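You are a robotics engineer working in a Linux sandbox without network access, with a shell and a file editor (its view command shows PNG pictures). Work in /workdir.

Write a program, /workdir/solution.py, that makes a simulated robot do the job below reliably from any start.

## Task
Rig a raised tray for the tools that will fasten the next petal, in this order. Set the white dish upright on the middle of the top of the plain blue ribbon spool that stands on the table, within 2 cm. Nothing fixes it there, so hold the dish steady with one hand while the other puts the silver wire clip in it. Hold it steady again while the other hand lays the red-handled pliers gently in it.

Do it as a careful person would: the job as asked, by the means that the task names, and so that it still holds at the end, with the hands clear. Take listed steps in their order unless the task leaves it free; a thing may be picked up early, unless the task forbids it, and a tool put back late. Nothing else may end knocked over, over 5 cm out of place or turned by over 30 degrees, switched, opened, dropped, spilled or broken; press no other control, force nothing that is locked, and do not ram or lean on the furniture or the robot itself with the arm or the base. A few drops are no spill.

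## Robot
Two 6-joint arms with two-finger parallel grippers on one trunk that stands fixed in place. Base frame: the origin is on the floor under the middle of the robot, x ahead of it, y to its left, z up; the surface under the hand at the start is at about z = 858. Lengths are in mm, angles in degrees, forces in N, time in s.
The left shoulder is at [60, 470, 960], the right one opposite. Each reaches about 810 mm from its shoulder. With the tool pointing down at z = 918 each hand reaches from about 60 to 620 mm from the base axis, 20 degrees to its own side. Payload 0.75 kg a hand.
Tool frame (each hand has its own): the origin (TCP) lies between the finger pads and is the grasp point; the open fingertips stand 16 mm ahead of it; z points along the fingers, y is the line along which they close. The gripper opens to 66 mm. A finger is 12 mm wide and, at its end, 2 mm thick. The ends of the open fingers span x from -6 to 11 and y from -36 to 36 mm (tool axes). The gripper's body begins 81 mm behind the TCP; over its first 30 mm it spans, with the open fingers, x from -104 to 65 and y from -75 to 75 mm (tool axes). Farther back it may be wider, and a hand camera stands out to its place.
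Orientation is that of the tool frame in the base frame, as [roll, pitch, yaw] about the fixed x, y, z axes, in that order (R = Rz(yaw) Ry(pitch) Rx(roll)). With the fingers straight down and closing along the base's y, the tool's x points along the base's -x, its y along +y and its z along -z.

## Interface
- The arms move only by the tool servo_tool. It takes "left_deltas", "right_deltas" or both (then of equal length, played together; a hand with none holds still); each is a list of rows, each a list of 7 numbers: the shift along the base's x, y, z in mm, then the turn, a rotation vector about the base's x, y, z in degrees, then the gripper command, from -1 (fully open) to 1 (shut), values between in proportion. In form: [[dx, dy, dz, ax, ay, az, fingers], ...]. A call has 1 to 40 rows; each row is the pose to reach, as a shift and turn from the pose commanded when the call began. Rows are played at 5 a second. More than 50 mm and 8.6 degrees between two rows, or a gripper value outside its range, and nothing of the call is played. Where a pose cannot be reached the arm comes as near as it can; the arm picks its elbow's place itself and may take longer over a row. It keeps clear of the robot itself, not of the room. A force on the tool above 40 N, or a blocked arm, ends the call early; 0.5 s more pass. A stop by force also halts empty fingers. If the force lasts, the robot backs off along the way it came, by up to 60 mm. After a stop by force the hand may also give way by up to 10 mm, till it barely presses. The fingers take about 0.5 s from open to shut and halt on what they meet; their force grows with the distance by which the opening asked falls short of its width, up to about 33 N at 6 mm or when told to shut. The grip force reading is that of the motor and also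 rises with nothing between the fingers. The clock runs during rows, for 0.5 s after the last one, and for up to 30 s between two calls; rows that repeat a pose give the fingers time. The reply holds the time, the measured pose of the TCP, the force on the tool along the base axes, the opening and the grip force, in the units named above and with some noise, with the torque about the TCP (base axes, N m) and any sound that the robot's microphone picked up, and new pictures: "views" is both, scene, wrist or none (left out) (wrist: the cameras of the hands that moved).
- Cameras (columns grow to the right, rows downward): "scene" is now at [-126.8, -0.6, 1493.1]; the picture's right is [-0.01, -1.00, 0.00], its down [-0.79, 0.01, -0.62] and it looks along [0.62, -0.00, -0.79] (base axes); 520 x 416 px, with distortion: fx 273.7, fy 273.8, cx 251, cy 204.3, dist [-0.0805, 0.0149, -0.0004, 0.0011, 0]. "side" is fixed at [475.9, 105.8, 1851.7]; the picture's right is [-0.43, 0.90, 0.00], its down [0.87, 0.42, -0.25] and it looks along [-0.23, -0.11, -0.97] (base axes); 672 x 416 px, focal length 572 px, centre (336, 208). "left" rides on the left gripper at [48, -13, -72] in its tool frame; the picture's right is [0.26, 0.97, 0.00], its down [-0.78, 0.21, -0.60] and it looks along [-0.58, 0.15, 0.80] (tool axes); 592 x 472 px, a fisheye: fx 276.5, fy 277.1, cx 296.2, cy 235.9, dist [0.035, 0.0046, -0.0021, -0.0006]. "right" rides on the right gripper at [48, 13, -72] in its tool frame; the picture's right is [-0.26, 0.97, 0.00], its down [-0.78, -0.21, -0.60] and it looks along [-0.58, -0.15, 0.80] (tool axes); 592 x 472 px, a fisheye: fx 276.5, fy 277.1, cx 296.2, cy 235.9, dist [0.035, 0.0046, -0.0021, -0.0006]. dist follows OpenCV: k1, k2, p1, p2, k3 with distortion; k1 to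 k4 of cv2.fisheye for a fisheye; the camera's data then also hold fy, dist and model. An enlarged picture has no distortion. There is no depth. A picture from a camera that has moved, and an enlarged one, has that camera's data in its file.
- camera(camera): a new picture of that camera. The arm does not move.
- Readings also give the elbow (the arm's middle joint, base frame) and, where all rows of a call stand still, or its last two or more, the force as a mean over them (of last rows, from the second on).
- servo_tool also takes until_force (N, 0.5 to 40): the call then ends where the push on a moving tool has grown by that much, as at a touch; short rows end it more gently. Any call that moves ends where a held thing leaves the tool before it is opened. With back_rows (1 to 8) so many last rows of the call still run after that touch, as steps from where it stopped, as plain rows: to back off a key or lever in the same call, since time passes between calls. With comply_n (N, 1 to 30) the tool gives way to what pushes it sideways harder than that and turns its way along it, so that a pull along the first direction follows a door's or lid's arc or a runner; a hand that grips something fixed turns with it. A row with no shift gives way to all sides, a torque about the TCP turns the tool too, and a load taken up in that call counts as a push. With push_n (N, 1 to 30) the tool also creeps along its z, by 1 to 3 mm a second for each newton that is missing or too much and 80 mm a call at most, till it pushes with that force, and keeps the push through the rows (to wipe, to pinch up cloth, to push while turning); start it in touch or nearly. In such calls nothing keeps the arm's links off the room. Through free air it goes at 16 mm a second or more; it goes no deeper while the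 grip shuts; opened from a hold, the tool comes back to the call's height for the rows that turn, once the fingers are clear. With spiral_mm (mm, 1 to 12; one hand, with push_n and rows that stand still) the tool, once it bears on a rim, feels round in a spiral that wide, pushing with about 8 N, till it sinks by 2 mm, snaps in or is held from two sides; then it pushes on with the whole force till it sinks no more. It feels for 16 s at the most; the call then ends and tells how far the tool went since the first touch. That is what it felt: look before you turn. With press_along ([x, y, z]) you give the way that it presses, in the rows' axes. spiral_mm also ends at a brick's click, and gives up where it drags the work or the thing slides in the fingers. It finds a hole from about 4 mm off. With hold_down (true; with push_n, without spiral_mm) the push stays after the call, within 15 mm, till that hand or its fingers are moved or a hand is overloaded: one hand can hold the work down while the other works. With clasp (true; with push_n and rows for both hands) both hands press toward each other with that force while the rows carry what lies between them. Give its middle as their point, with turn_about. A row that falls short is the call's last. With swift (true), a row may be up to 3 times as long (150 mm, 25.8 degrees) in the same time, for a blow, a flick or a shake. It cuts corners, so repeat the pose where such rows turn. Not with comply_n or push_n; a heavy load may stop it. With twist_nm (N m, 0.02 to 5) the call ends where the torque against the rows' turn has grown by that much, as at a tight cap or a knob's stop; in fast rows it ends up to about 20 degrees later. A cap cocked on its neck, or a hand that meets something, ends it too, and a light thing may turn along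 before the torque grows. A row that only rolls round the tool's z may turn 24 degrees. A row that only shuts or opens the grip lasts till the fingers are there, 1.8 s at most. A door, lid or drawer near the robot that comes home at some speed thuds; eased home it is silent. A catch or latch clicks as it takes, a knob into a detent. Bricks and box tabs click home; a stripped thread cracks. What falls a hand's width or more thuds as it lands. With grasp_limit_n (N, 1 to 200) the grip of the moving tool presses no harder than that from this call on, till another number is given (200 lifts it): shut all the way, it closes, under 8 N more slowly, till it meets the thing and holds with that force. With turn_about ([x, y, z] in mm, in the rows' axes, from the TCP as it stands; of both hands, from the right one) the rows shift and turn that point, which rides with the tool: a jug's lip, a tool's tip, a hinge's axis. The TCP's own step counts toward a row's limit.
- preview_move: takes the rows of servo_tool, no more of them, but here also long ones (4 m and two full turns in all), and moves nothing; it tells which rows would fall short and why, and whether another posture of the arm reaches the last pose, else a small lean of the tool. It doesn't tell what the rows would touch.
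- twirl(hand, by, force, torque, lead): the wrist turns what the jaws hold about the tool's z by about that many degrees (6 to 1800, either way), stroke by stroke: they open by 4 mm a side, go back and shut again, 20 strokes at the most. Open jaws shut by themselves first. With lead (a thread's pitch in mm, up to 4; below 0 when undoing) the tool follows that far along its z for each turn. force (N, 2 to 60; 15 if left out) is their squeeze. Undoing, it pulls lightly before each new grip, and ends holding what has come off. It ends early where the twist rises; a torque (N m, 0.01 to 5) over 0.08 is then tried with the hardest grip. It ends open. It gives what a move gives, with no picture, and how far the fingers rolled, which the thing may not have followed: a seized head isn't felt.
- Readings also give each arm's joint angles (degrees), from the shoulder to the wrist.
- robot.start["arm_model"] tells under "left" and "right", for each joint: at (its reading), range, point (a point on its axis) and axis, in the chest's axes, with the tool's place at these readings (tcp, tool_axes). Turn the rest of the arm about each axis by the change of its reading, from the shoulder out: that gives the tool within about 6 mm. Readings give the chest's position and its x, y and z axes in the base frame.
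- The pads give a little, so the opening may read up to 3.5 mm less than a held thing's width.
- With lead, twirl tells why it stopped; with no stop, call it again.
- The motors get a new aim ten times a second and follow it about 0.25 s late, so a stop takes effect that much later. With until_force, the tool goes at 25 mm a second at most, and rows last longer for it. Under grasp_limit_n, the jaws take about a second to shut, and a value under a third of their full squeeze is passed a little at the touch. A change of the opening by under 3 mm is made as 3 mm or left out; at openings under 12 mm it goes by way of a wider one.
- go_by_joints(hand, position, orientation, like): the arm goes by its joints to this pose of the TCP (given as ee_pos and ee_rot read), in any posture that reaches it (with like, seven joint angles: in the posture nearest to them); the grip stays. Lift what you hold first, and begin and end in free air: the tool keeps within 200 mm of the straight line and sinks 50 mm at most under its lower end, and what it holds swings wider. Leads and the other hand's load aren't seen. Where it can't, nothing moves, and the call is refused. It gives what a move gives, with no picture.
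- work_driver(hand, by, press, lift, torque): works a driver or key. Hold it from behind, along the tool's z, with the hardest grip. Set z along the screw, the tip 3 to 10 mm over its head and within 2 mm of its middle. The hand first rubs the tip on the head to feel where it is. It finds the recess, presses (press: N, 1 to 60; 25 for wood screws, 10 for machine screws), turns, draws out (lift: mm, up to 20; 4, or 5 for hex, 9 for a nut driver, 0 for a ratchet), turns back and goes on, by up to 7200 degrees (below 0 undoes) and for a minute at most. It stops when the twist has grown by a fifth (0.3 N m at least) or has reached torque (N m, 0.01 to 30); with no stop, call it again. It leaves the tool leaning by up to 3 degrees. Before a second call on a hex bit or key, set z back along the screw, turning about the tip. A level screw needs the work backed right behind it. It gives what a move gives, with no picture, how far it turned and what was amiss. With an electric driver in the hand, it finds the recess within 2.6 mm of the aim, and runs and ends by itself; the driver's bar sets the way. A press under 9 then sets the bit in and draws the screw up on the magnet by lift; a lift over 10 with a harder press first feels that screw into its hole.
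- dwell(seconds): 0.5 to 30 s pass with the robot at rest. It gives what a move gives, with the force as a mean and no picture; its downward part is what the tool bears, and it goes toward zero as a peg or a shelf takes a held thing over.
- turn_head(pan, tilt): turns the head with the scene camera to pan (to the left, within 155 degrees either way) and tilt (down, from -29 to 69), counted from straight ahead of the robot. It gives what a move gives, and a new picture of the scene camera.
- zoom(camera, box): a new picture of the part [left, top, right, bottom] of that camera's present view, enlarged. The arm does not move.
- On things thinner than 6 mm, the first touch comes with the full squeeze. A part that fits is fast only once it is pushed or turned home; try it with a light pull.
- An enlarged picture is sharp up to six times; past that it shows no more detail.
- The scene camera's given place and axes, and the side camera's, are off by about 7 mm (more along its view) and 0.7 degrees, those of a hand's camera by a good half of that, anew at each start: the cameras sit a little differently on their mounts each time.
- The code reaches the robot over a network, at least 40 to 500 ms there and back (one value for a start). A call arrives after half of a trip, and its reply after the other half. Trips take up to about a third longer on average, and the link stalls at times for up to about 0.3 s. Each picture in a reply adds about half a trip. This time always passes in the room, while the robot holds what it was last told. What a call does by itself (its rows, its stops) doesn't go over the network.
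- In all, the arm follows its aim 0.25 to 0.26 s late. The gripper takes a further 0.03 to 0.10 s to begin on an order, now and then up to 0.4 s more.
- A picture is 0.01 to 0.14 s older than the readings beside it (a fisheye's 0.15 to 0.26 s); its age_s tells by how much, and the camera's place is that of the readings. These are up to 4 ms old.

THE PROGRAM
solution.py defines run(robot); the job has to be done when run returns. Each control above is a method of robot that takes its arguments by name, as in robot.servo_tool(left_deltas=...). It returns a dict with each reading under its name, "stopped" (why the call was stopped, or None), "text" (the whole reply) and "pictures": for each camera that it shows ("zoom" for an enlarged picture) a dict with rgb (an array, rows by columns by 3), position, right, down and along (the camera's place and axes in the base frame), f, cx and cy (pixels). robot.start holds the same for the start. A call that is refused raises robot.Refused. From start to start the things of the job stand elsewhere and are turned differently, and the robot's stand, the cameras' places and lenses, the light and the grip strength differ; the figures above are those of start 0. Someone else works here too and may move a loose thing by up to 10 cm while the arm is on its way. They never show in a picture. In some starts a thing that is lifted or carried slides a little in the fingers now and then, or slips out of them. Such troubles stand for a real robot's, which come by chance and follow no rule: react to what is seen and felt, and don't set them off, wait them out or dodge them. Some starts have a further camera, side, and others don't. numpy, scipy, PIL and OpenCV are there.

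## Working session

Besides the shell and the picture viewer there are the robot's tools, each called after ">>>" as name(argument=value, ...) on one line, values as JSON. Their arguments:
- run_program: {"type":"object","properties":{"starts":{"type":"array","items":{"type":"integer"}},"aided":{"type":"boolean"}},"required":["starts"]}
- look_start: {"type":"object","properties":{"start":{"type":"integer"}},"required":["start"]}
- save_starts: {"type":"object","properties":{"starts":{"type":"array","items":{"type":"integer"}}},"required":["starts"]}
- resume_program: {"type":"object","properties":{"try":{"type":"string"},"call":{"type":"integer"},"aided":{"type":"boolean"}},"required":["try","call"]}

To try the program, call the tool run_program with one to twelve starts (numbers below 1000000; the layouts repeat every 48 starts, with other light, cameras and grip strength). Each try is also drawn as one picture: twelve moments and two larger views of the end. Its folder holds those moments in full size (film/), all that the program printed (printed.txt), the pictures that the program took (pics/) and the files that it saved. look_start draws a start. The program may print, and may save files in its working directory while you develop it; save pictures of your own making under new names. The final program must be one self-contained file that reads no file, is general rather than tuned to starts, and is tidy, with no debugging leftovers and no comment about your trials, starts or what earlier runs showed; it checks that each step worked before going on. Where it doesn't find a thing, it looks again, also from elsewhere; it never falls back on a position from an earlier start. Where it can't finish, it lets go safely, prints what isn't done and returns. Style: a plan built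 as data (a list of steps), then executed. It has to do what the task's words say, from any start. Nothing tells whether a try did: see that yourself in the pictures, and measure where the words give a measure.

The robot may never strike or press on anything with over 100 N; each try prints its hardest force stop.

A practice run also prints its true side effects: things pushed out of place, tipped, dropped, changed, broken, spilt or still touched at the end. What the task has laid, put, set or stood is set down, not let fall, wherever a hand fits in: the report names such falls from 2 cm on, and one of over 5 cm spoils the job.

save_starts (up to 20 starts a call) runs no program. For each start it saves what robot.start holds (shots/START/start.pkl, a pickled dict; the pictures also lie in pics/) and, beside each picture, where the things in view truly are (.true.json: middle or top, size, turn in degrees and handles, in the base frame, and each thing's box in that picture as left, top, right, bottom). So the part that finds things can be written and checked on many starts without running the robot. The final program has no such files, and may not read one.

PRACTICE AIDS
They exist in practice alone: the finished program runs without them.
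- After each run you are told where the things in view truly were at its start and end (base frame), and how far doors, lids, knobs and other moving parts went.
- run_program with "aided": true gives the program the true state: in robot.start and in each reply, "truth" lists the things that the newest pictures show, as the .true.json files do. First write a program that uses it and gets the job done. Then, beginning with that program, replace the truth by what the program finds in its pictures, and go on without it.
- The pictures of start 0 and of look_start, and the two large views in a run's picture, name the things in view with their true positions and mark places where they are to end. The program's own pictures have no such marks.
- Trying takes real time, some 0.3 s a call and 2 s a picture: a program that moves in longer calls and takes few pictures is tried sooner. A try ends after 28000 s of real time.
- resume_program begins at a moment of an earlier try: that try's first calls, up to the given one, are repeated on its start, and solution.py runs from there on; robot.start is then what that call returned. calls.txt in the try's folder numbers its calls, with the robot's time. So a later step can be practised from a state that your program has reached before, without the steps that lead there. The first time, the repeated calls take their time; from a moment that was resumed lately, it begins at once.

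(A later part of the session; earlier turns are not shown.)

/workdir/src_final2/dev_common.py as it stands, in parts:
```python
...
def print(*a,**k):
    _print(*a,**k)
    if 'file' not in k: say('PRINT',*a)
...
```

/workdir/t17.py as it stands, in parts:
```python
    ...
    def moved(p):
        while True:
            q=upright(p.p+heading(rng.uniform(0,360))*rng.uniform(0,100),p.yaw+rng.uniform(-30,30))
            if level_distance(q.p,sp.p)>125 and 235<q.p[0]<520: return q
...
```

>>> run_program(starts=[232,173,187,189,150,174,147,154,160,166,172,181])

```text
start 232: the program ran to its end; ended at 576 s after 224 calls; force stops 0; side effects: none; picture: runs/035_start232/film.png
truly, at the start (base frame, mm): sprinkle dish middle [388.0, -332.0, 875.0], turned 54.0 degrees; spare plain ribbon spool middle [475.0, -88.0, 892.0], turned -55.0 degrees; wire clip middle [340.0, 126.0, 863.0], turned 164.0 degrees; needle nose pliers middle [412.0, 219.0, 864.0], turned 69.0 degrees; wire clip jaw middle [339.0, 135.0, 863.0], turned to -0.0 degrees (shut 0.0, open 30.0); pliers handle middle [446.0, 196.0, 864.0], turned to -0.0 degrees (shut 0.0, open 17.0)
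truly, at the end (base frame, mm): sprinkle dish middle [475.0, -89.0, 943.0], turned 56.0 degrees; spare plain ribbon spool middle [475.0, -88.0, 892.0], turned -55.0 degrees; wire clip middle [478.0, -93.0, 938.0], turned -97.0 degrees; needle nose pliers middle [489.0, -113.0, 958.0], turned 150.0 degrees; wire clip jaw middle [469.0, -96.0, 938.0], turned to -0.0 degrees (shut 0.0, open 30.0)
truly, parts that move: wire clip jaw turns from 0 (shut) to 30 (open) degrees: -0 at the start, -0 to -0 on the way, -0 at the end; pliers handle turns from 0 (shut) to 17 (open) degrees: -0 at the start, -0 to 0.7 on the way, -0 at the end; left mouse button slides from 0 (shut) to 1 (open) mm: -0 at the start, -0 to -0 on the way, -0 at the end; right mouse button slides from 0 (shut) to 1 (open) mm: -0 at the start, -0 to -0 on the way, -0 at the end; scroll wheel turns from 0 (shut) to 360 (open) degrees: 0 at the start, 0 to 0 on the way, 0 at the end
Done: the dish stands on the spool with the clip and the pliers in it.

start 173: the program ran to its end; ended at 428 s after 188 calls; force stops 0; side effects: none; picture: runs/035_start173/film.png
truly, at the start (base frame, mm): sprinkle dish middle [473.0, -199.0, 875.0], turned -171.0 degrees; spare plain ribbon spool middle [490.0, -20.0, 893.0], turned -90.0 degrees; wire clip middle [410.0, 20.0, 863.0], turned -116.0 degrees; needle nose pliers middle [386.0, 241.0, 864.0], turned -54.0 degrees; pliers handle middle [348.0, 224.0, 864.0], turned to -0.0 degrees (shut 0.0, open 17.0); wire clip jaw middle [402.0, 21.0, 863.0], turned to -0.0 degrees (shut 0.0, open 30.0); left mouse button middle [697.0, 355.0, 884.0], slid to -0.0 (shut 0.0, open 1.0); right mouse button middle [694.0, 383.0, 884.0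], slid to -0.0 (shut 0.0, open 1.0); red hat mesh square middle [680.0, -594.0, 885.0], its own corners [[547.0, -555.0, 921.0], [551.0, -636.0, 936.0], [813.0, -628.0, 939.0], [809.0, -541.0, 922.0]], 54% lying open; computer mouse middle [724.0, 372.0, 878.0], turned -84.0 degrees; mesh square middle [721.0, -769.0, 885.0], its own corners [[585.0, -739.0, 921.0], [595.0, -820.0, 936.0], [856.0, -794.0, 939.0], [845.0, -707.0, 922.0]], 54% lying open
truly, at the end (base frame, mm): sprinkle dish middle [494.0, -20.0, 944.0], turned -171.0 degrees; spare plain ribbon spool middle [490.0, -20.0, 893.0], turned -90.0 degrees; wire clip middle [495.0, -17.0, 940.0], turned -67.0 degrees; needle nose pliers middle [506.0, -6.0, 960.0], turned -128.0 degrees
truly, parts that move: pliers handle turns from 0 (shut) to 17 (open) degrees: -0 at the start, -0 to -0 on the way, -0 at the end; wire clip jaw turns from 0 (shut) to 30 (open) degrees: -0 at the start, -0 to -0 on the way, -0 at the end; left mouse button slides from 0 (shut) to 1 (open) mm: -0 at the start, -0 to -0 on the way, -0 at the end; right mouse button slides from 0 (shut) to 1 (open) mm: -0 at the start, -0 to -0 on the way, -0 at the end; scroll wheel turns from 0 (shut) to 360 (open) degrees: 0 at the start, 0 to 0 on the way, 0 at the end
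Trouble: the left arm was stopped in row 13 (left hand): the held thing left the tool; the commanded pose is now the measured one.
Done: the dish stands on the spool with the clip and the pliers in it.

start 187: the program ran to its end; ended at 415 s after 162 calls; force stops 0; side effects: none; picture: runs/035_start187/film.png
truly, at the start (base frame, mm): sprinkle dish middle [374.0, -284.0, 875.0], turned 146.0 degrees; spare plain ribbon spool middle [390.0, -98.0, 892.0], turned -88.0 degrees; wire clip middle [382.0, 5.0, 863.0], turned -173.0 degrees; needle nose pliers middle [366.0, 165.0, 864.0], turned -91.0 degrees; pliers handle middle [326.0, 174.0, 864.0], turned to -0.0 degrees (shut 0.0, open 17.0); wire clip jaw middle [377.0, 12.0, 863.0], turned to -0.0 degrees (shut 0.0, open 30.0)
truly, at the end (base frame, mm): sprinkle dish middle [382.0, -96.0, 943.0], turned 157.0 degrees; spare plain ribbon spool middle [390.0, -98.0, 892.0], turned -87.0 degrees; wire clip middle [381.0, -99.0, 938.0], turned 150.0 degrees; needle nose pliers middle [363.0, -84.0, 958.0], turned -10.0 degrees; pliers handle middle [348.0, -122.0, 964.0], turned to -0.0 degrees (shut 0.0, open 17.0); wire clip jaw middle [382.0, -91.0, 938.0], turned to -0.0 degrees (shut 0.0, open 30.0); blue tub lid middle [600.0, 575.0, 916.0], turned -82.0 degrees; snowflake sprinkles tub middle [600.0, 575.0, 888.0], turned -82.0 degrees; right mouse button middle [644.0, 333.0, 884.0], slid to -0.0 (shut 0.0, open 1.0)
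truly, parts that move: pliers handle turns from 0 (shut) to 17 (open) degrees: -0 at the start, -0 to -0 on the way, -0 at the end; wire clip jaw turns from 0 (shut) to 30 (open) degrees: -0 at the start, -0 to -0 on the way, -0 at the end; right mouse button slides from 0 (shut) to 1 (open) mm: -0 at the start, -0 to -0 on the way, -0 at the end; left mouse button slides from 0 (shut) to 1 (open) mm: -0 at the start, -0 to -0 on the way, -0 at the end; scroll wheel turns from 0 (shut) to 360 (open) degrees: 0 at the start, 0 to 0 on the way, 0 at the end
Done: the dish stands on the spool with the clip and the pliers in it.

start 189: the program ran to its end; ended at 583 s after 209 calls; force stops 0; side effects: none; picture: runs/035_start189/film.png
truly, at the start (base frame, mm): sprinkle dish middle [402.0, -280.0, 875.0], turned -142.0 degrees; spare plain ribbon spool middle [450.0, -118.0, 892.0], turned -97.0 degrees; wire clip middle [326.0, 8.0, 863.0], turned -178.0 degrees; needle nose pliers middle [427.0, 275.0, 864.0], turned 2.0 degrees; wire clip jaw middle [322.0, 16.0, 863.0], turned to -0.0 degrees (shut 0.0, open 30.0); pliers handle middle [420.0, 234.0, 864.0], turned to -0.0 degrees (shut 0.0, open 17.0)
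truly, at the end (base frame, mm): sprinkle dish middle [457.0, -125.0, 943.0], turned -135.0 degrees; spare plain ribbon spool middle [450.0, -118.0, 892.0], turned -97.0 degrees; wire clip middle [459.0, -124.0, 938.0], turned -80.0 degrees; needle nose pliers middle [466.0, -148.0, 958.0], turned 143.0 degrees; wire clip jaw middle [452.0, -129.0, 938.0], turned to -0.0 degrees (shut 0.0, open 30.0); pliers handle middle [496.0, -121.0, 964.0], turned to -0.0 degrees (shut 0.0, open 17.0)
truly, parts that move: wire clip jaw turns from 0 (shut) to 30 (open) degrees: -0 at the start, -0 to -0 on the way, -0 at the end; pliers handle turns from 0 (shut) to 17 (open) degrees: -0 at the start, -0 to -0 on the way, -0 at the end; left mouse button slides from 0 (shut) to 1 (open) mm: -0 at the start, -0 to -0 on the way, -0 at the end; right mouse button slides from 0 (shut) to 1 (open) mm: -0 at the start, -0 to -0 on the way, -0 at the end
Trouble: the dish is not where it was.
Done: the dish stands on the spool with the clip and the pliers in it.

start 150: the program ran to its end; ended at 469 s after 167 calls; force stops 0; side effects: none; picture: runs/035_start150/film.png
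truly, at the start (base frame, mm): sprinkle dish middle [275.0, -222.0, 875.0], turned 100.0 degrees; spare plain ribbon spool middle [439.0, -106.0, 893.0], turned -97.0 degrees; wire clip middle [335.0, 26.0, 863.0], turned 45.0 degrees; needle nose pliers middle [346.0, 248.0, 864.0], turned 137.0 degrees; wire clip jaw middle [343.0, 23.0, 863.0], turned to -0.0 degrees (shut 0.0, open 30.0); pliers handle middle [380.0, 272.0, 864.0], turned to -0.0 degrees (shut 0.0, open 17.0); left mouse button middle [647.0, 305.0, 884.0], slid to -0.0 (shut 0.0, open 1.0); scroll wheel middle [641.0, 319.0, 881.0], turned to 0.0 degrees (shut 0.0, open 360.0); right mouse button middle [644.0, 333.0, 884.0], slid to -0.0 (shut 0.0, open 1.0); computer mouse middle [674.0, 322.0, 878.0], turned -84.0 degrees
truly, at the end (base frame, mm): sprinkle dish middle [435.0, -98.0, 943.0], turned 95.0 degrees; spare plain ribbon spool middle [438.0, -105.0, 893.0], turned -97.0 degrees; wire clip middle [429.0, -104.0, 939.0], turned 106.0 degrees; needle nose pliers middle [459.0, -95.0, 960.0], turned -142.0 degrees; wire clip jaw middle [435.0, -98.0, 939.0], turned to -0.0 degrees (shut 0.0, open 30.0); blue tub lid middle [600.0, 575.0, 916.0], turned -82.0 degrees; pliers handle middle [440.0, -58.0, 964.0], turned to -0.0 degrees (shut 0.0, open 17.0); snowflake sprinkles tub middle [600.0, 575.0, 888.0], turned -82.0 degrees
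truly, parts that move: wire clip jaw turns from 0 (shut) to 30 (open) degrees: -0 at the start, -0 to -0 on the way, -0 at the end; pliers handle turns from 0 (shut) to 17 (open) degrees: -0 at the start, -0 to -0 on the way, -0 at the end; left mouse button slides from 0 (shut) to 1 (open) mm: -0 at the start, -0 to -0 on the way, -0 at the end; scroll wheel turns from 0 (shut) to 360 (open) degrees: 0 at the start, 0 to 0 on the way, 0 at the end; right mouse button slides from 0 (shut) to 1 (open) mm: -0 at the start, -0 to -0 on the way, -0 at the end
Trouble: the dish is not where it was.
Done: the dish stands on the spool with the clip and the pliers in it.

start 174: the program ran to its end; ended at 436 s after 170 calls; force stops 0; side effects: none; picture: runs/035_start174/film.png
truly, at the start (base frame, mm): sprinkle dish middle [411.0, -230.0, 875.0], turned 101.0 degrees; spare plain ribbon spool middle [464.0, -70.0, 892.0], turned -108.0 degrees; wire clip middle [304.0, 6.0, 863.0], turned 65.0 degrees; needle nose pliers middle [474.0, 269.0, 864.0], turned 58.0 degrees; wire clip jaw middle [312.0, 6.0, 863.0], turned to -0.0 degrees (shut 0.0, open 30.0); pliers handle middle [503.0, 240.0, 864.0], turned to -0.0 degrees (shut 0.0, open 17.0); left mouse button middle [697.0, 305.0, 884.0], slid to -0.0 (shut 0.0, open 1.0)
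truly, at the end (base frame, mm): sprinkle dish middle [465.0, -62.0, 943.0], turned 95.0 degrees; spare plain ribbon spool middle [464.0, -70.0, 892.0], turned -109.0 degrees; wire clip middle [460.0, -60.0, 938.0], turned 109.0 degrees; needle nose pliers middle [445.0, -50.0, 958.0], turned -10.0 degrees; pliers handle middle [431.0, -89.0, 964.0], turned to -0.0 degrees (shut 0.0, open 17.0); blue tub lid middle [650.0, 575.0, 916.0], turned -82.0 degrees
truly, parts that move: wire clip jaw turns from 0 (shut) to 30 (open) degrees: -0 at the start, -0 to -0 on the way, -0 at the end; pliers handle turns from 0 (shut) to 17 (open) degrees: -0 at the start, -0 to -0 on the way, -0 at the end; left mouse button slides from 0 (shut) to 1 (open) mm: -0 at the start, -0 to -0 on the way, -0 at the end; right mouse button slides from 0 (shut) to 1 (open) mm: -0 at the start, -0 to -0 on the way, -0 at the end; scroll wheel turns from 0 (shut) to 360 (open) degrees: 0 at the start, 0 to 0 on the way, 0 at the end
Done: the dish stands on the spool with the clip and the pliers in it.

start 147: the program ran to its end; ended at 480 s after 177 calls; force stops 0; side effects: none; picture: runs/035_start147/film.png
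truly, at the start (base frame, mm): sprinkle dish middle [313.0, -196.0, 875.0], turned 81.0 degrees; spare plain ribbon spool middle [417.0, 137.0, 892.0], turned -7.0 degrees; wire clip middle [270.0, 36.0, 863.0], turned 143.0 degrees; needle nose pliers middle [362.0, 305.0, 864.0], turned 79.0 degrees; wire clip jaw middle [272.0, 45.0, 863.0], turned to -0.0 degrees (shut 0.0, open 30.0); pliers handle middle [400.0, 288.0, 864.0], turned to -0.0 degrees (shut 0.0, open 17.0)
truly, at the end (base frame, mm): sprinkle dish middle [409.0, 133.0, 943.0], turned 48.0 degrees; spare plain ribbon spool middle [417.0, 137.0, 892.0], turned -7.0 degrees; wire clip middle [411.0, 131.0, 938.0], turned -99.0 degrees; needle nose pliers middle [417.0, 153.0, 959.0], turned -94.0 degrees; pliers handle middle [378.0, 164.0, 965.0], turned to -0.0 degrees (shut 0.0, open 17.0); wire clip jaw middle [403.0, 129.0, 938.0], turned to -0.0 degrees (shut 0.0, open 30.0); scroll wheel middle [641.0, 418.0, 881.0], turned to 0.0 degrees (shut 0.0, open 360.0); red hat mesh square middle [630.0, -544.0, 885.0], its own corners [[497.0, -505.0, 921.0], [501.0, -586.0, 936.0], [763.0, -578.0, 939.0], [759.0, -491.0, 922.0]], 54% lying open; right mouse button middle [644.0, 433.0, 884.0], slid to -0.0 (shut 0.0, open 1.0); left mouse button middle [647.0, 405.0, 884.0], slid to -0.0 (shut 0.0, open 1.0); blue tub lid middle [600.0, 675.0, 916.0], turned -82.0 degrees
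truly, parts that move: wire clip jaw turns from 0 (shut) to 30 (open) degrees: -0 at the start, -0 to -0 on the way, -0 at the end; pliers handle turns from 0 (shut) to 17 (open) degrees: -0 at the start, -0 to -0 on the way, -0 at the end; scroll wheel turns from 0 (shut) to 360 (open) degrees: 0 at the start, 0 to 0 on the way, 0 at the end; right mouse button slides from 0 (shut) to 1 (open) mm: -0 at the start, -0 to -0 on the way, -0 at the end; left mouse button slides from 0 (shut) to 1 (open) mm: -0 at the start, -0 to -0 on the way, -0 at the end
Trouble: the dish is not where it was.
Done: the dish stands on the spool with the clip and the pliers in it.

start 154: the program ran to its end; ended at 341 s after 154 calls; force stops 0; side effects: none; picture: runs/035_start154/film.png
truly, at the start (base frame, mm): sprinkle dish middle [354.0, -210.0, 875.0], turned 151.0 degrees; spare plain ribbon spool middle [313.0, -8.0, 892.0], turned 80.0 degrees; wire clip middle [294.0, 121.0, 863.0], turned 56.0 degrees; needle nose pliers middle [388.0, 138.0, 864.0], turned 128.0 degrees; wire clip jaw middle [303.0, 119.0, 863.0], turned to -0.0 degrees (shut 0.0, open 30.0); pliers handle middle [425.0, 156.0, 864.0], turned to -0.0 degrees (shut 0.0, open 17.0)
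truly, at the end (base frame, mm): sprinkle dish middle [317.0, -1.0, 943.0], turned 147.0 degrees; spare plain ribbon spool middle [313.0, -8.0, 892.0], turned 80.0 degrees; wire clip middle [316.0, 4.0, 938.0], turned 47.0 degrees; needle nose pliers middle [337.0, -13.0, 958.0], turned 175.0 degrees; blue tub lid middle [600.0, 625.0, 916.0], turned -82.0 degrees; snowflake sprinkles tub middle [600.0, 625.0, 888.0], turned -82.0 degrees; right mouse button middle [644.0, 383.0, 884.0], slid to -0.0 (shut 0.0, open 1.0); scroll wheel middle [641.0, 368.0, 881.0], turned to 0.0 degrees (shut 0.0, open 360.0); pliers handle middle [348.0, 26.0, 964.0], turned to -0.0 degrees (shut 0.0, open 17.0); wire clip jaw middle [324.0, 1.0, 938.0], turned to -0.0 degrees (shut 0.0, open 30.0); left mouse button middle [647.0, 355.0, 884.0], slid to -0.0 (shut 0.0, open 1.0)
truly, parts that move: wire clip jaw turns from 0 (shut) to 30 (open) degrees: -0 at the start, -0 to 3.4 on the way, -0 at the end; pliers handle turns from 0 (shut) to 17 (open) degrees: -0 at the start, -0 to -0 on the way, -0 at the end; right mouse button slides from 0 (shut) to 1 (open) mm: -0 at the start, -0 to -0 on the way, -0 at the end; scroll wheel turns from 0 (shut) to 360 (open) degrees: 0 at the start, 0 to 0 on the way, 0 at the end; left mouse button slides from 0 (shut) to 1 (open) mm: -0 at the start, -0 to -0 on the way, -0 at the end
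Done: the dish stands on the spool with the clip and the pliers in it.

start 160: the program ran to its end; ended at 361 s after 155 calls; force stops 0; side effects: none; picture: runs/035_start160/film.png
truly, at the start (base frame, mm): sprinkle dish middle [391.0, -96.0, 875.0], turned 153.0 degrees; spare plain ribbon spool middle [427.0, 91.0, 892.0], turned -163.0 degrees; wire clip middle [255.0, 248.0, 863.0], turned 164.0 degrees; needle nose pliers middle [348.0, 325.0, 864.0], turned -108.0 degrees; pliers handle middle [313.0, 346.0, 864.0], turned to -0.0 degrees (shut 0.0, open 17.0); wire clip jaw middle [254.0, 257.0, 863.0], turned to -0.0 degrees (shut 0.0, open 30.0)
truly, at the end (base frame, mm): sprinkle dish middle [426.0, 95.0, 943.0], turned 164.0 degrees; spare plain ribbon spool middle [427.0, 91.0, 892.0], turned -162.0 degrees; wire clip middle [428.0, 92.0, 938.0], turned -105.0 degrees; needle nose pliers middle [423.0, 117.0, 958.0], turned -60.0 degrees; pliers handle middle [384.0, 104.0, 964.0], turned to -0.0 degrees (shut 0.0, open 17.0); wire clip jaw middle [419.0, 91.0, 938.0], turned to -0.0 degrees (shut 0.0, open 30.0); right mouse button middle [644.0, 433.0, 884.0], slid to -0.0 (shut 0.0, open 1.0); red hat mesh square middle [630.0, -544.0, 885.0], its own corners [[497.0, -505.0, 921.0], [501.0, -586.0, 936.0], [763.0, -578.0, 939.0], [759.0, -491.0, 922.0]], 54% lying open; left mouse button middle [647.0, 405.0, 884.0], slid to -0.0 (shut 0.0, open 1.0); blue tub lid middle [600.0, 675.0, 916.0], turned -82.0 degrees
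truly, parts that move: pliers handle turns from 0 (shut) to 17 (open) degrees: -0 at the start, -0 to 1.8 on the way, -0 at the end; wire clip jaw turns from 0 (shut) to 30 (open) degrees: -0 at the start, -0 to -0 on the way, -0 at the end; right mouse button slides from 0 (shut) to 1 (open) mm: -0 at the start, -0 to -0 on the way, -0 at the end; left mouse button slides from 0 (shut) to 1 (open) mm: -0 at the start, -0 to -0 on the way, -0 at the end; scroll wheel turns from 0 (shut) to 360 (open) degrees: 0 at the start, 0 to 0 on the way, 0 at the end
Done: the dish stands on the spool with the clip and the pliers in it.

start 166: the program ran to its end; ended at 454 s after 196 calls; force stops 0; side effects: none; picture: runs/035_start166/film.png
truly, at the start (base frame, mm): sprinkle dish middle [333.0, -215.0, 875.0], turned -179.0 degrees; spare plain ribbon spool middle [424.0, 99.0, 892.0], turned -175.0 degrees; wire clip middle [318.0, 15.0, 863.0], turned 95.0 degrees; needle nose pliers middle [379.0, 301.0, 864.0], turned 97.0 degrees; wire clip jaw middle [325.0, 20.0, 863.0], turned to -0.0 degrees (shut 0.0, open 30.0); pliers handle middle [420.0, 297.0, 864.0], turned to -0.0 degrees (shut 0.0, open 17.0)
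truly, at the end (base frame, mm): sprinkle dish middle [421.0, 97.0, 943.0], turned 160.0 degrees; spare plain ribbon spool middle [424.0, 99.0, 892.0], turned -175.0 degrees; wire clip middle [418.0, 95.0, 938.0], turned 63.0 degrees; needle nose pliers middle [437.0, 77.0, 957.0], turned 159.0 degrees; pliers handle middle [458.0, 112.0, 963.0], turned to -0.0 degrees (shut 0.0, open 17.0); wire clip jaw middle [426.0, 95.0, 938.0], turned to -0.0 degrees (shut 0.0, open 30.0); blue tub lid middle [600.0, 625.0, 916.0], turned -82.0 degrees; right mouse button middle [644.0, 383.0, 884.0], slid to -0.0 (shut 0.0, open 1.0); snowflake sprinkles tub middle [600.0, 625.0, 888.0], turned -82.0 degrees
truly, parts that move: wire clip jaw turns from 0 (shut) to 30 (open) degrees: -0 at the start, -0 to -0 on the way, -0 at the end; pliers handle turns from 0 (shut) to 17 (open) degrees: -0 at the start, -0 to -0 on the way, -0 at the end; right mouse button slides from 0 (shut) to 1 (open) mm: -0 at the start, -0 to -0 on the way, -0 at the end; left mouse button slides from 0 (shut) to 1 (open) mm: -0 at the start, -0 to -0 on the way, -0 at the end; scroll wheel turns from 0 (shut) to 360 (open) degrees: 0 at the start, 0 to 0 on the way, 0 at the end
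Trouble: something has moved the pliers.
Done: the dish stands on the spool with the clip and the pliers in it.

start 172: the program ran to its end; ended at 437 s after 161 calls; force stops 0; side effects: none; picture: runs/035_start172/film.png
truly, at the start (base frame, mm): sprinkle dish middle [321.0, -250.0, 875.0], turned 26.0 degrees; spare plain ribbon spool middle [333.0, 26.0, 892.0], turned -90.0 degrees; wire clip middle [340.0, 138.0, 863.0], turned -50.0 degrees; needle nose pliers middle [464.0, 296.0, 865.0], turned 90.0 degrees; wire clip jaw middle [336.0, 130.0, 863.0], turned to -0.0 degrees (shut 0.0, open 30.0); pliers handle middle [504.0, 287.0, 866.0], turned to -0.0 degrees (shut 0.0, open 17.0); left mouse button middle [647.0, 405.0, 884.0], slid to -0.0 (shut 0.0, open 1.0)
truly, at the end (base frame, mm): sprinkle dish middle [339.0, 24.0, 943.0], turned 23.0 degrees; spare plain ribbon spool middle [333.0, 26.0, 892.0], turned -90.0 degrees; wire clip middle [337.0, 27.0, 938.0], turned -131.0 degrees; needle nose pliers middle [349.0, 46.0, 957.0], turned -93.0 degrees; pliers handle middle [309.0, 55.0, 964.0], turned to -0.0 degrees (shut 0.0, open 17.0); right mouse button middle [644.0, 433.0, 884.0], slid to -0.0 (shut 0.0, open 1.0); red hat mesh square middle [630.0, -544.0, 885.0], its own corners [[497.0, -505.0, 921.0], [501.0, -586.0, 936.0], [763.0, -578.0, 939.0], [759.0, -491.0, 922.0]], 54% lying open; left mouse button middle [647.0, 405.0, 884.0], slid to -0.0 (shut 0.0, open 1.0); wire clip jaw middle [329.0, 29.0, 938.0], turned to -0.0 degrees (shut 0.0, open 30.0); blue tub lid middle [600.0, 675.0, 916.0], turned -82.0 degrees
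truly, parts that move: wire clip jaw turns from 0 (shut) to 30 (open) degrees: -0 at the start, -0 to 2.6 on the way, -0 at the end; pliers handle turns from 0 (shut) to 17 (open) degrees: -0 at the start, -0 to -0 on the way, -0 at the end; left mouse button slides from 0 (shut) to 1 (open) mm: -0 at the start, -0 to -0 on the way, -0 at the end; right mouse button slides from 0 (shut) to 1 (open) mm: -0 at the start, -0 to -0 on the way, -0 at the end; scroll wheel turns from 0 (shut) to 360 (open) degrees: 0 at the start, 0 to 0 on the way, 0 at the end
Done: the dish stands on the spool with the clip and the pliers in it.

start 181: the program ran to its end; ended at 453 s after 159 calls; force stops 0; side effects: none; picture: runs/035_start181/film.png
truly, at the start (base frame, mm): sprinkle dish middle [380.0, -277.0, 875.0], turned -124.0 degrees; spare plain ribbon spool middle [339.0, -42.0, 892.0], turned 50.0 degrees; wire clip middle [260.0, 55.0, 863.0], turned -14.0 degrees; needle nose pliers middle [305.0, 241.0, 864.0], turned 145.0 degrees; wire clip jaw middle [261.0, 46.0, 863.0], turned to -0.0 degrees (shut 0.0, open 30.0); pliers handle middle [336.0, 269.0, 864.0], turned to -0.0 degrees (shut 0.0, open 17.0)
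truly, at the end (base frame, mm): sprinkle dish middle [343.0, -40.0, 943.0], turned -122.0 degrees; spare plain ribbon spool middle [339.0, -42.0, 892.0], turned 50.0 degrees; wire clip middle [346.0, -35.0, 938.0], turned -35.0 degrees; needle nose pliers middle [326.0, -28.0, 958.0], turned -11.0 degrees; pliers handle middle [311.0, -66.0, 964.0], turned to -0.0 degrees (shut 0.0, open 17.0); wire clip jaw middle [345.0, -44.0, 938.0], turned to -0.0 degrees (shut 0.0, open 30.0); blue tub lid middle [600.0, 625.0, 916.0], turned -82.0 degrees; right mouse button middle [644.0, 383.0, 884.0], slid to -0.0 (shut 0.0, open 1.0); left mouse button middle [647.0, 355.0, 884.0], slid to -0.0 (shut 0.0, open 1.0); snowflake sprinkles tub middle [600.0, 625.0, 888.0], turned -82.0 degrees; red hat mesh square middle [630.0, -594.0, 885.0], its own corners [[497.0, -555.0, 921.0], [501.0, -636.0, 936.0], [763.0, -628.0, 939.0], [759.0, -541.0, 922.0]], 54% lying open
truly, parts that move: wire clip jaw turns from 0 (shut) to 30 (open) degrees: -0 at the start, -0 to -0 on the way, -0 at the end; pliers handle turns from 0 (shut) to 17 (open) degrees: -0 at the start, -0 to -0 on the way, -0 at the end; right mouse button slides from 0 (shut) to 1 (open) mm: -0 at the start, -0 to -0 on the way, -0 at the end; left mouse button slides from 0 (shut) to 1 (open) mm: -0 at the start, -0 to -0 on the way, -0 at the end; scroll wheel turns from 0 (shut) to 360 (open) degrees: 0 at the start, 0 to 0 on the way, 0 at the end
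Done: the dish stands on the spool with the clip and the pliers in it.
```

View /workdir/runs/035_start173/film.png

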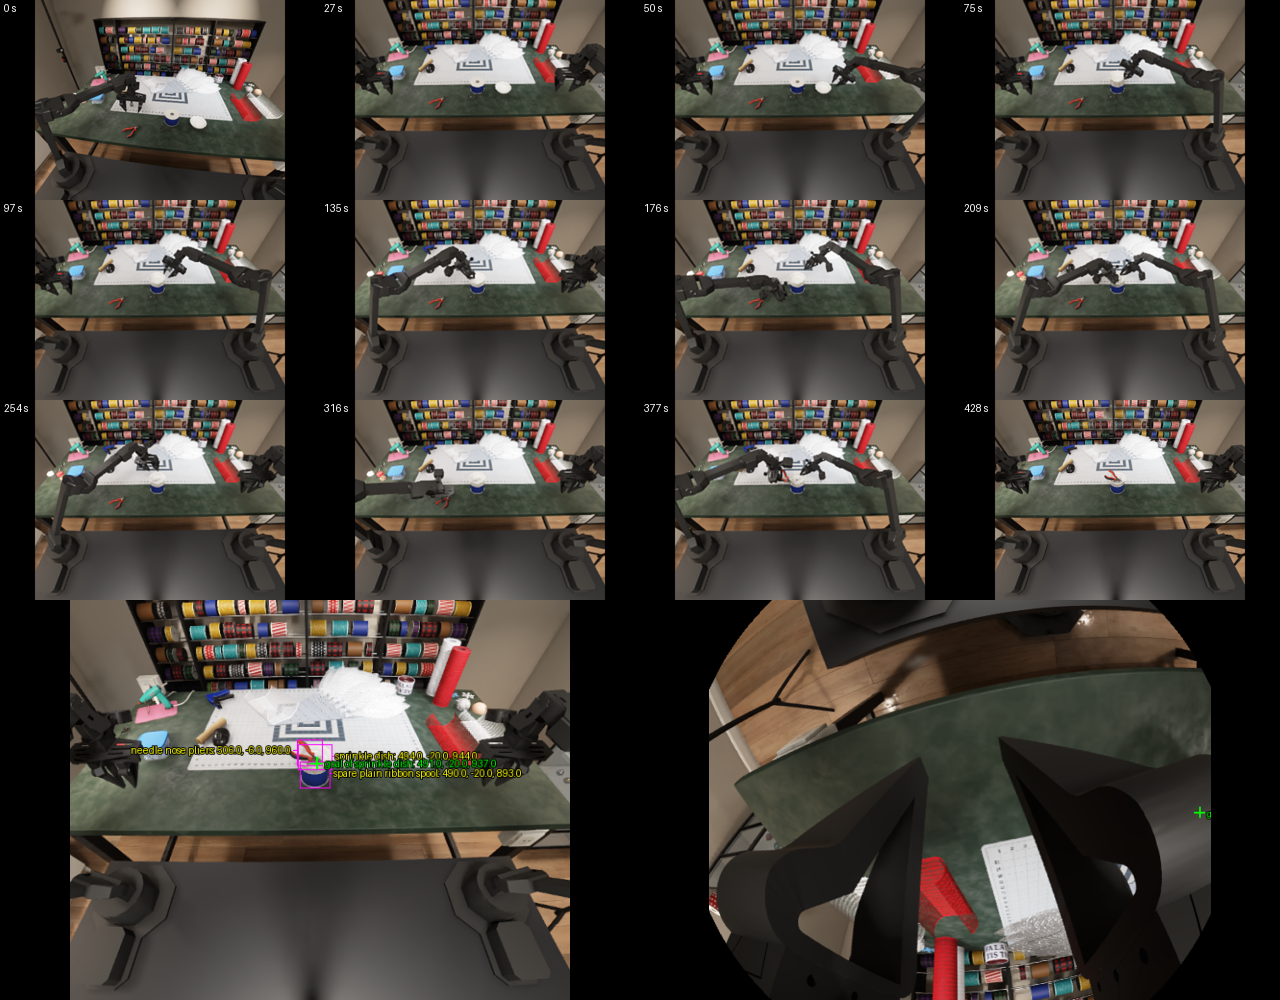

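```bash
cd /workdir && python3 - <<'EOF'
import glob,cv2,numpy as np
ims=[]
for s in (232,173,187,189,150,174,147,154,160,166,172,181):
    f=sorted(glob.glob(f'runs/035_start{s}/pics/*_zoom.png'))[-1]
    im=cv2.resize(cv2.imread(f),(320,256),interpolation=cv2.INTER_AREA); cv2.putText(im,str(s),(5,20),0,0.7,(0,255,255),2); ims.append(im)
cv2.imwrite('v/ends.png',np.vstack([np.hstack(ims[i:i+4]) for i in (0,4,8)]))
rows=[]
for s in (189,150,147):
    zs=sorted(glob.glob(f'runs/035_start{s}/pics/*_scene.png'))
    print(s,[z[-13:-10] for z in zs])
    rows.append(np.hstack([cv2.resize(cv2.imread(z)[100:280,130:400],(405,270)) for z in zs[1:4]]))
cv2.imwrite('v/moved.png',np.vstack(rows))
print([z[-13:-10] for z in sorted(glob.glob('runs/035_start173/pics/*_scene.png'))])
EOF
grep -n "turn_head" runs/035_start173/calls.txt runs/035_start166/calls.txt
```

```text
189 ['000', '004', '030', '073', '145', '181', '240']
150 ['000', '004', '032', '069', '135', '195']
147 ['000', '004', '032', '075', '140', '204']
['000', '004', '064', '125', '154', '215']
runs/035_start173/calls.txt:3:3 9.9 s turn_head
runs/035_start173/calls.txt:49:49 104.7 s turn_head
runs/035_start173/calls.txt:100:100 240.9 s turn_head
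runs/035_start173/calls.txt:126:126 296.0 s turn_head
runs/035_start173/calls.txt:181:181 426.2 s turn_head
runs/035_start166/calls.txt:3:3 10.3 s turn_head
runs/035_start166/calls.txt:46:46 104.2 s turn_head
runs/035_start166/calls.txt:117:117 273.4 s turn_head
runs/035_start166/calls.txt:133:133 308.8 s turn_head
runs/035_start166/calls.txt:189:189 452.0 s turn_head
```

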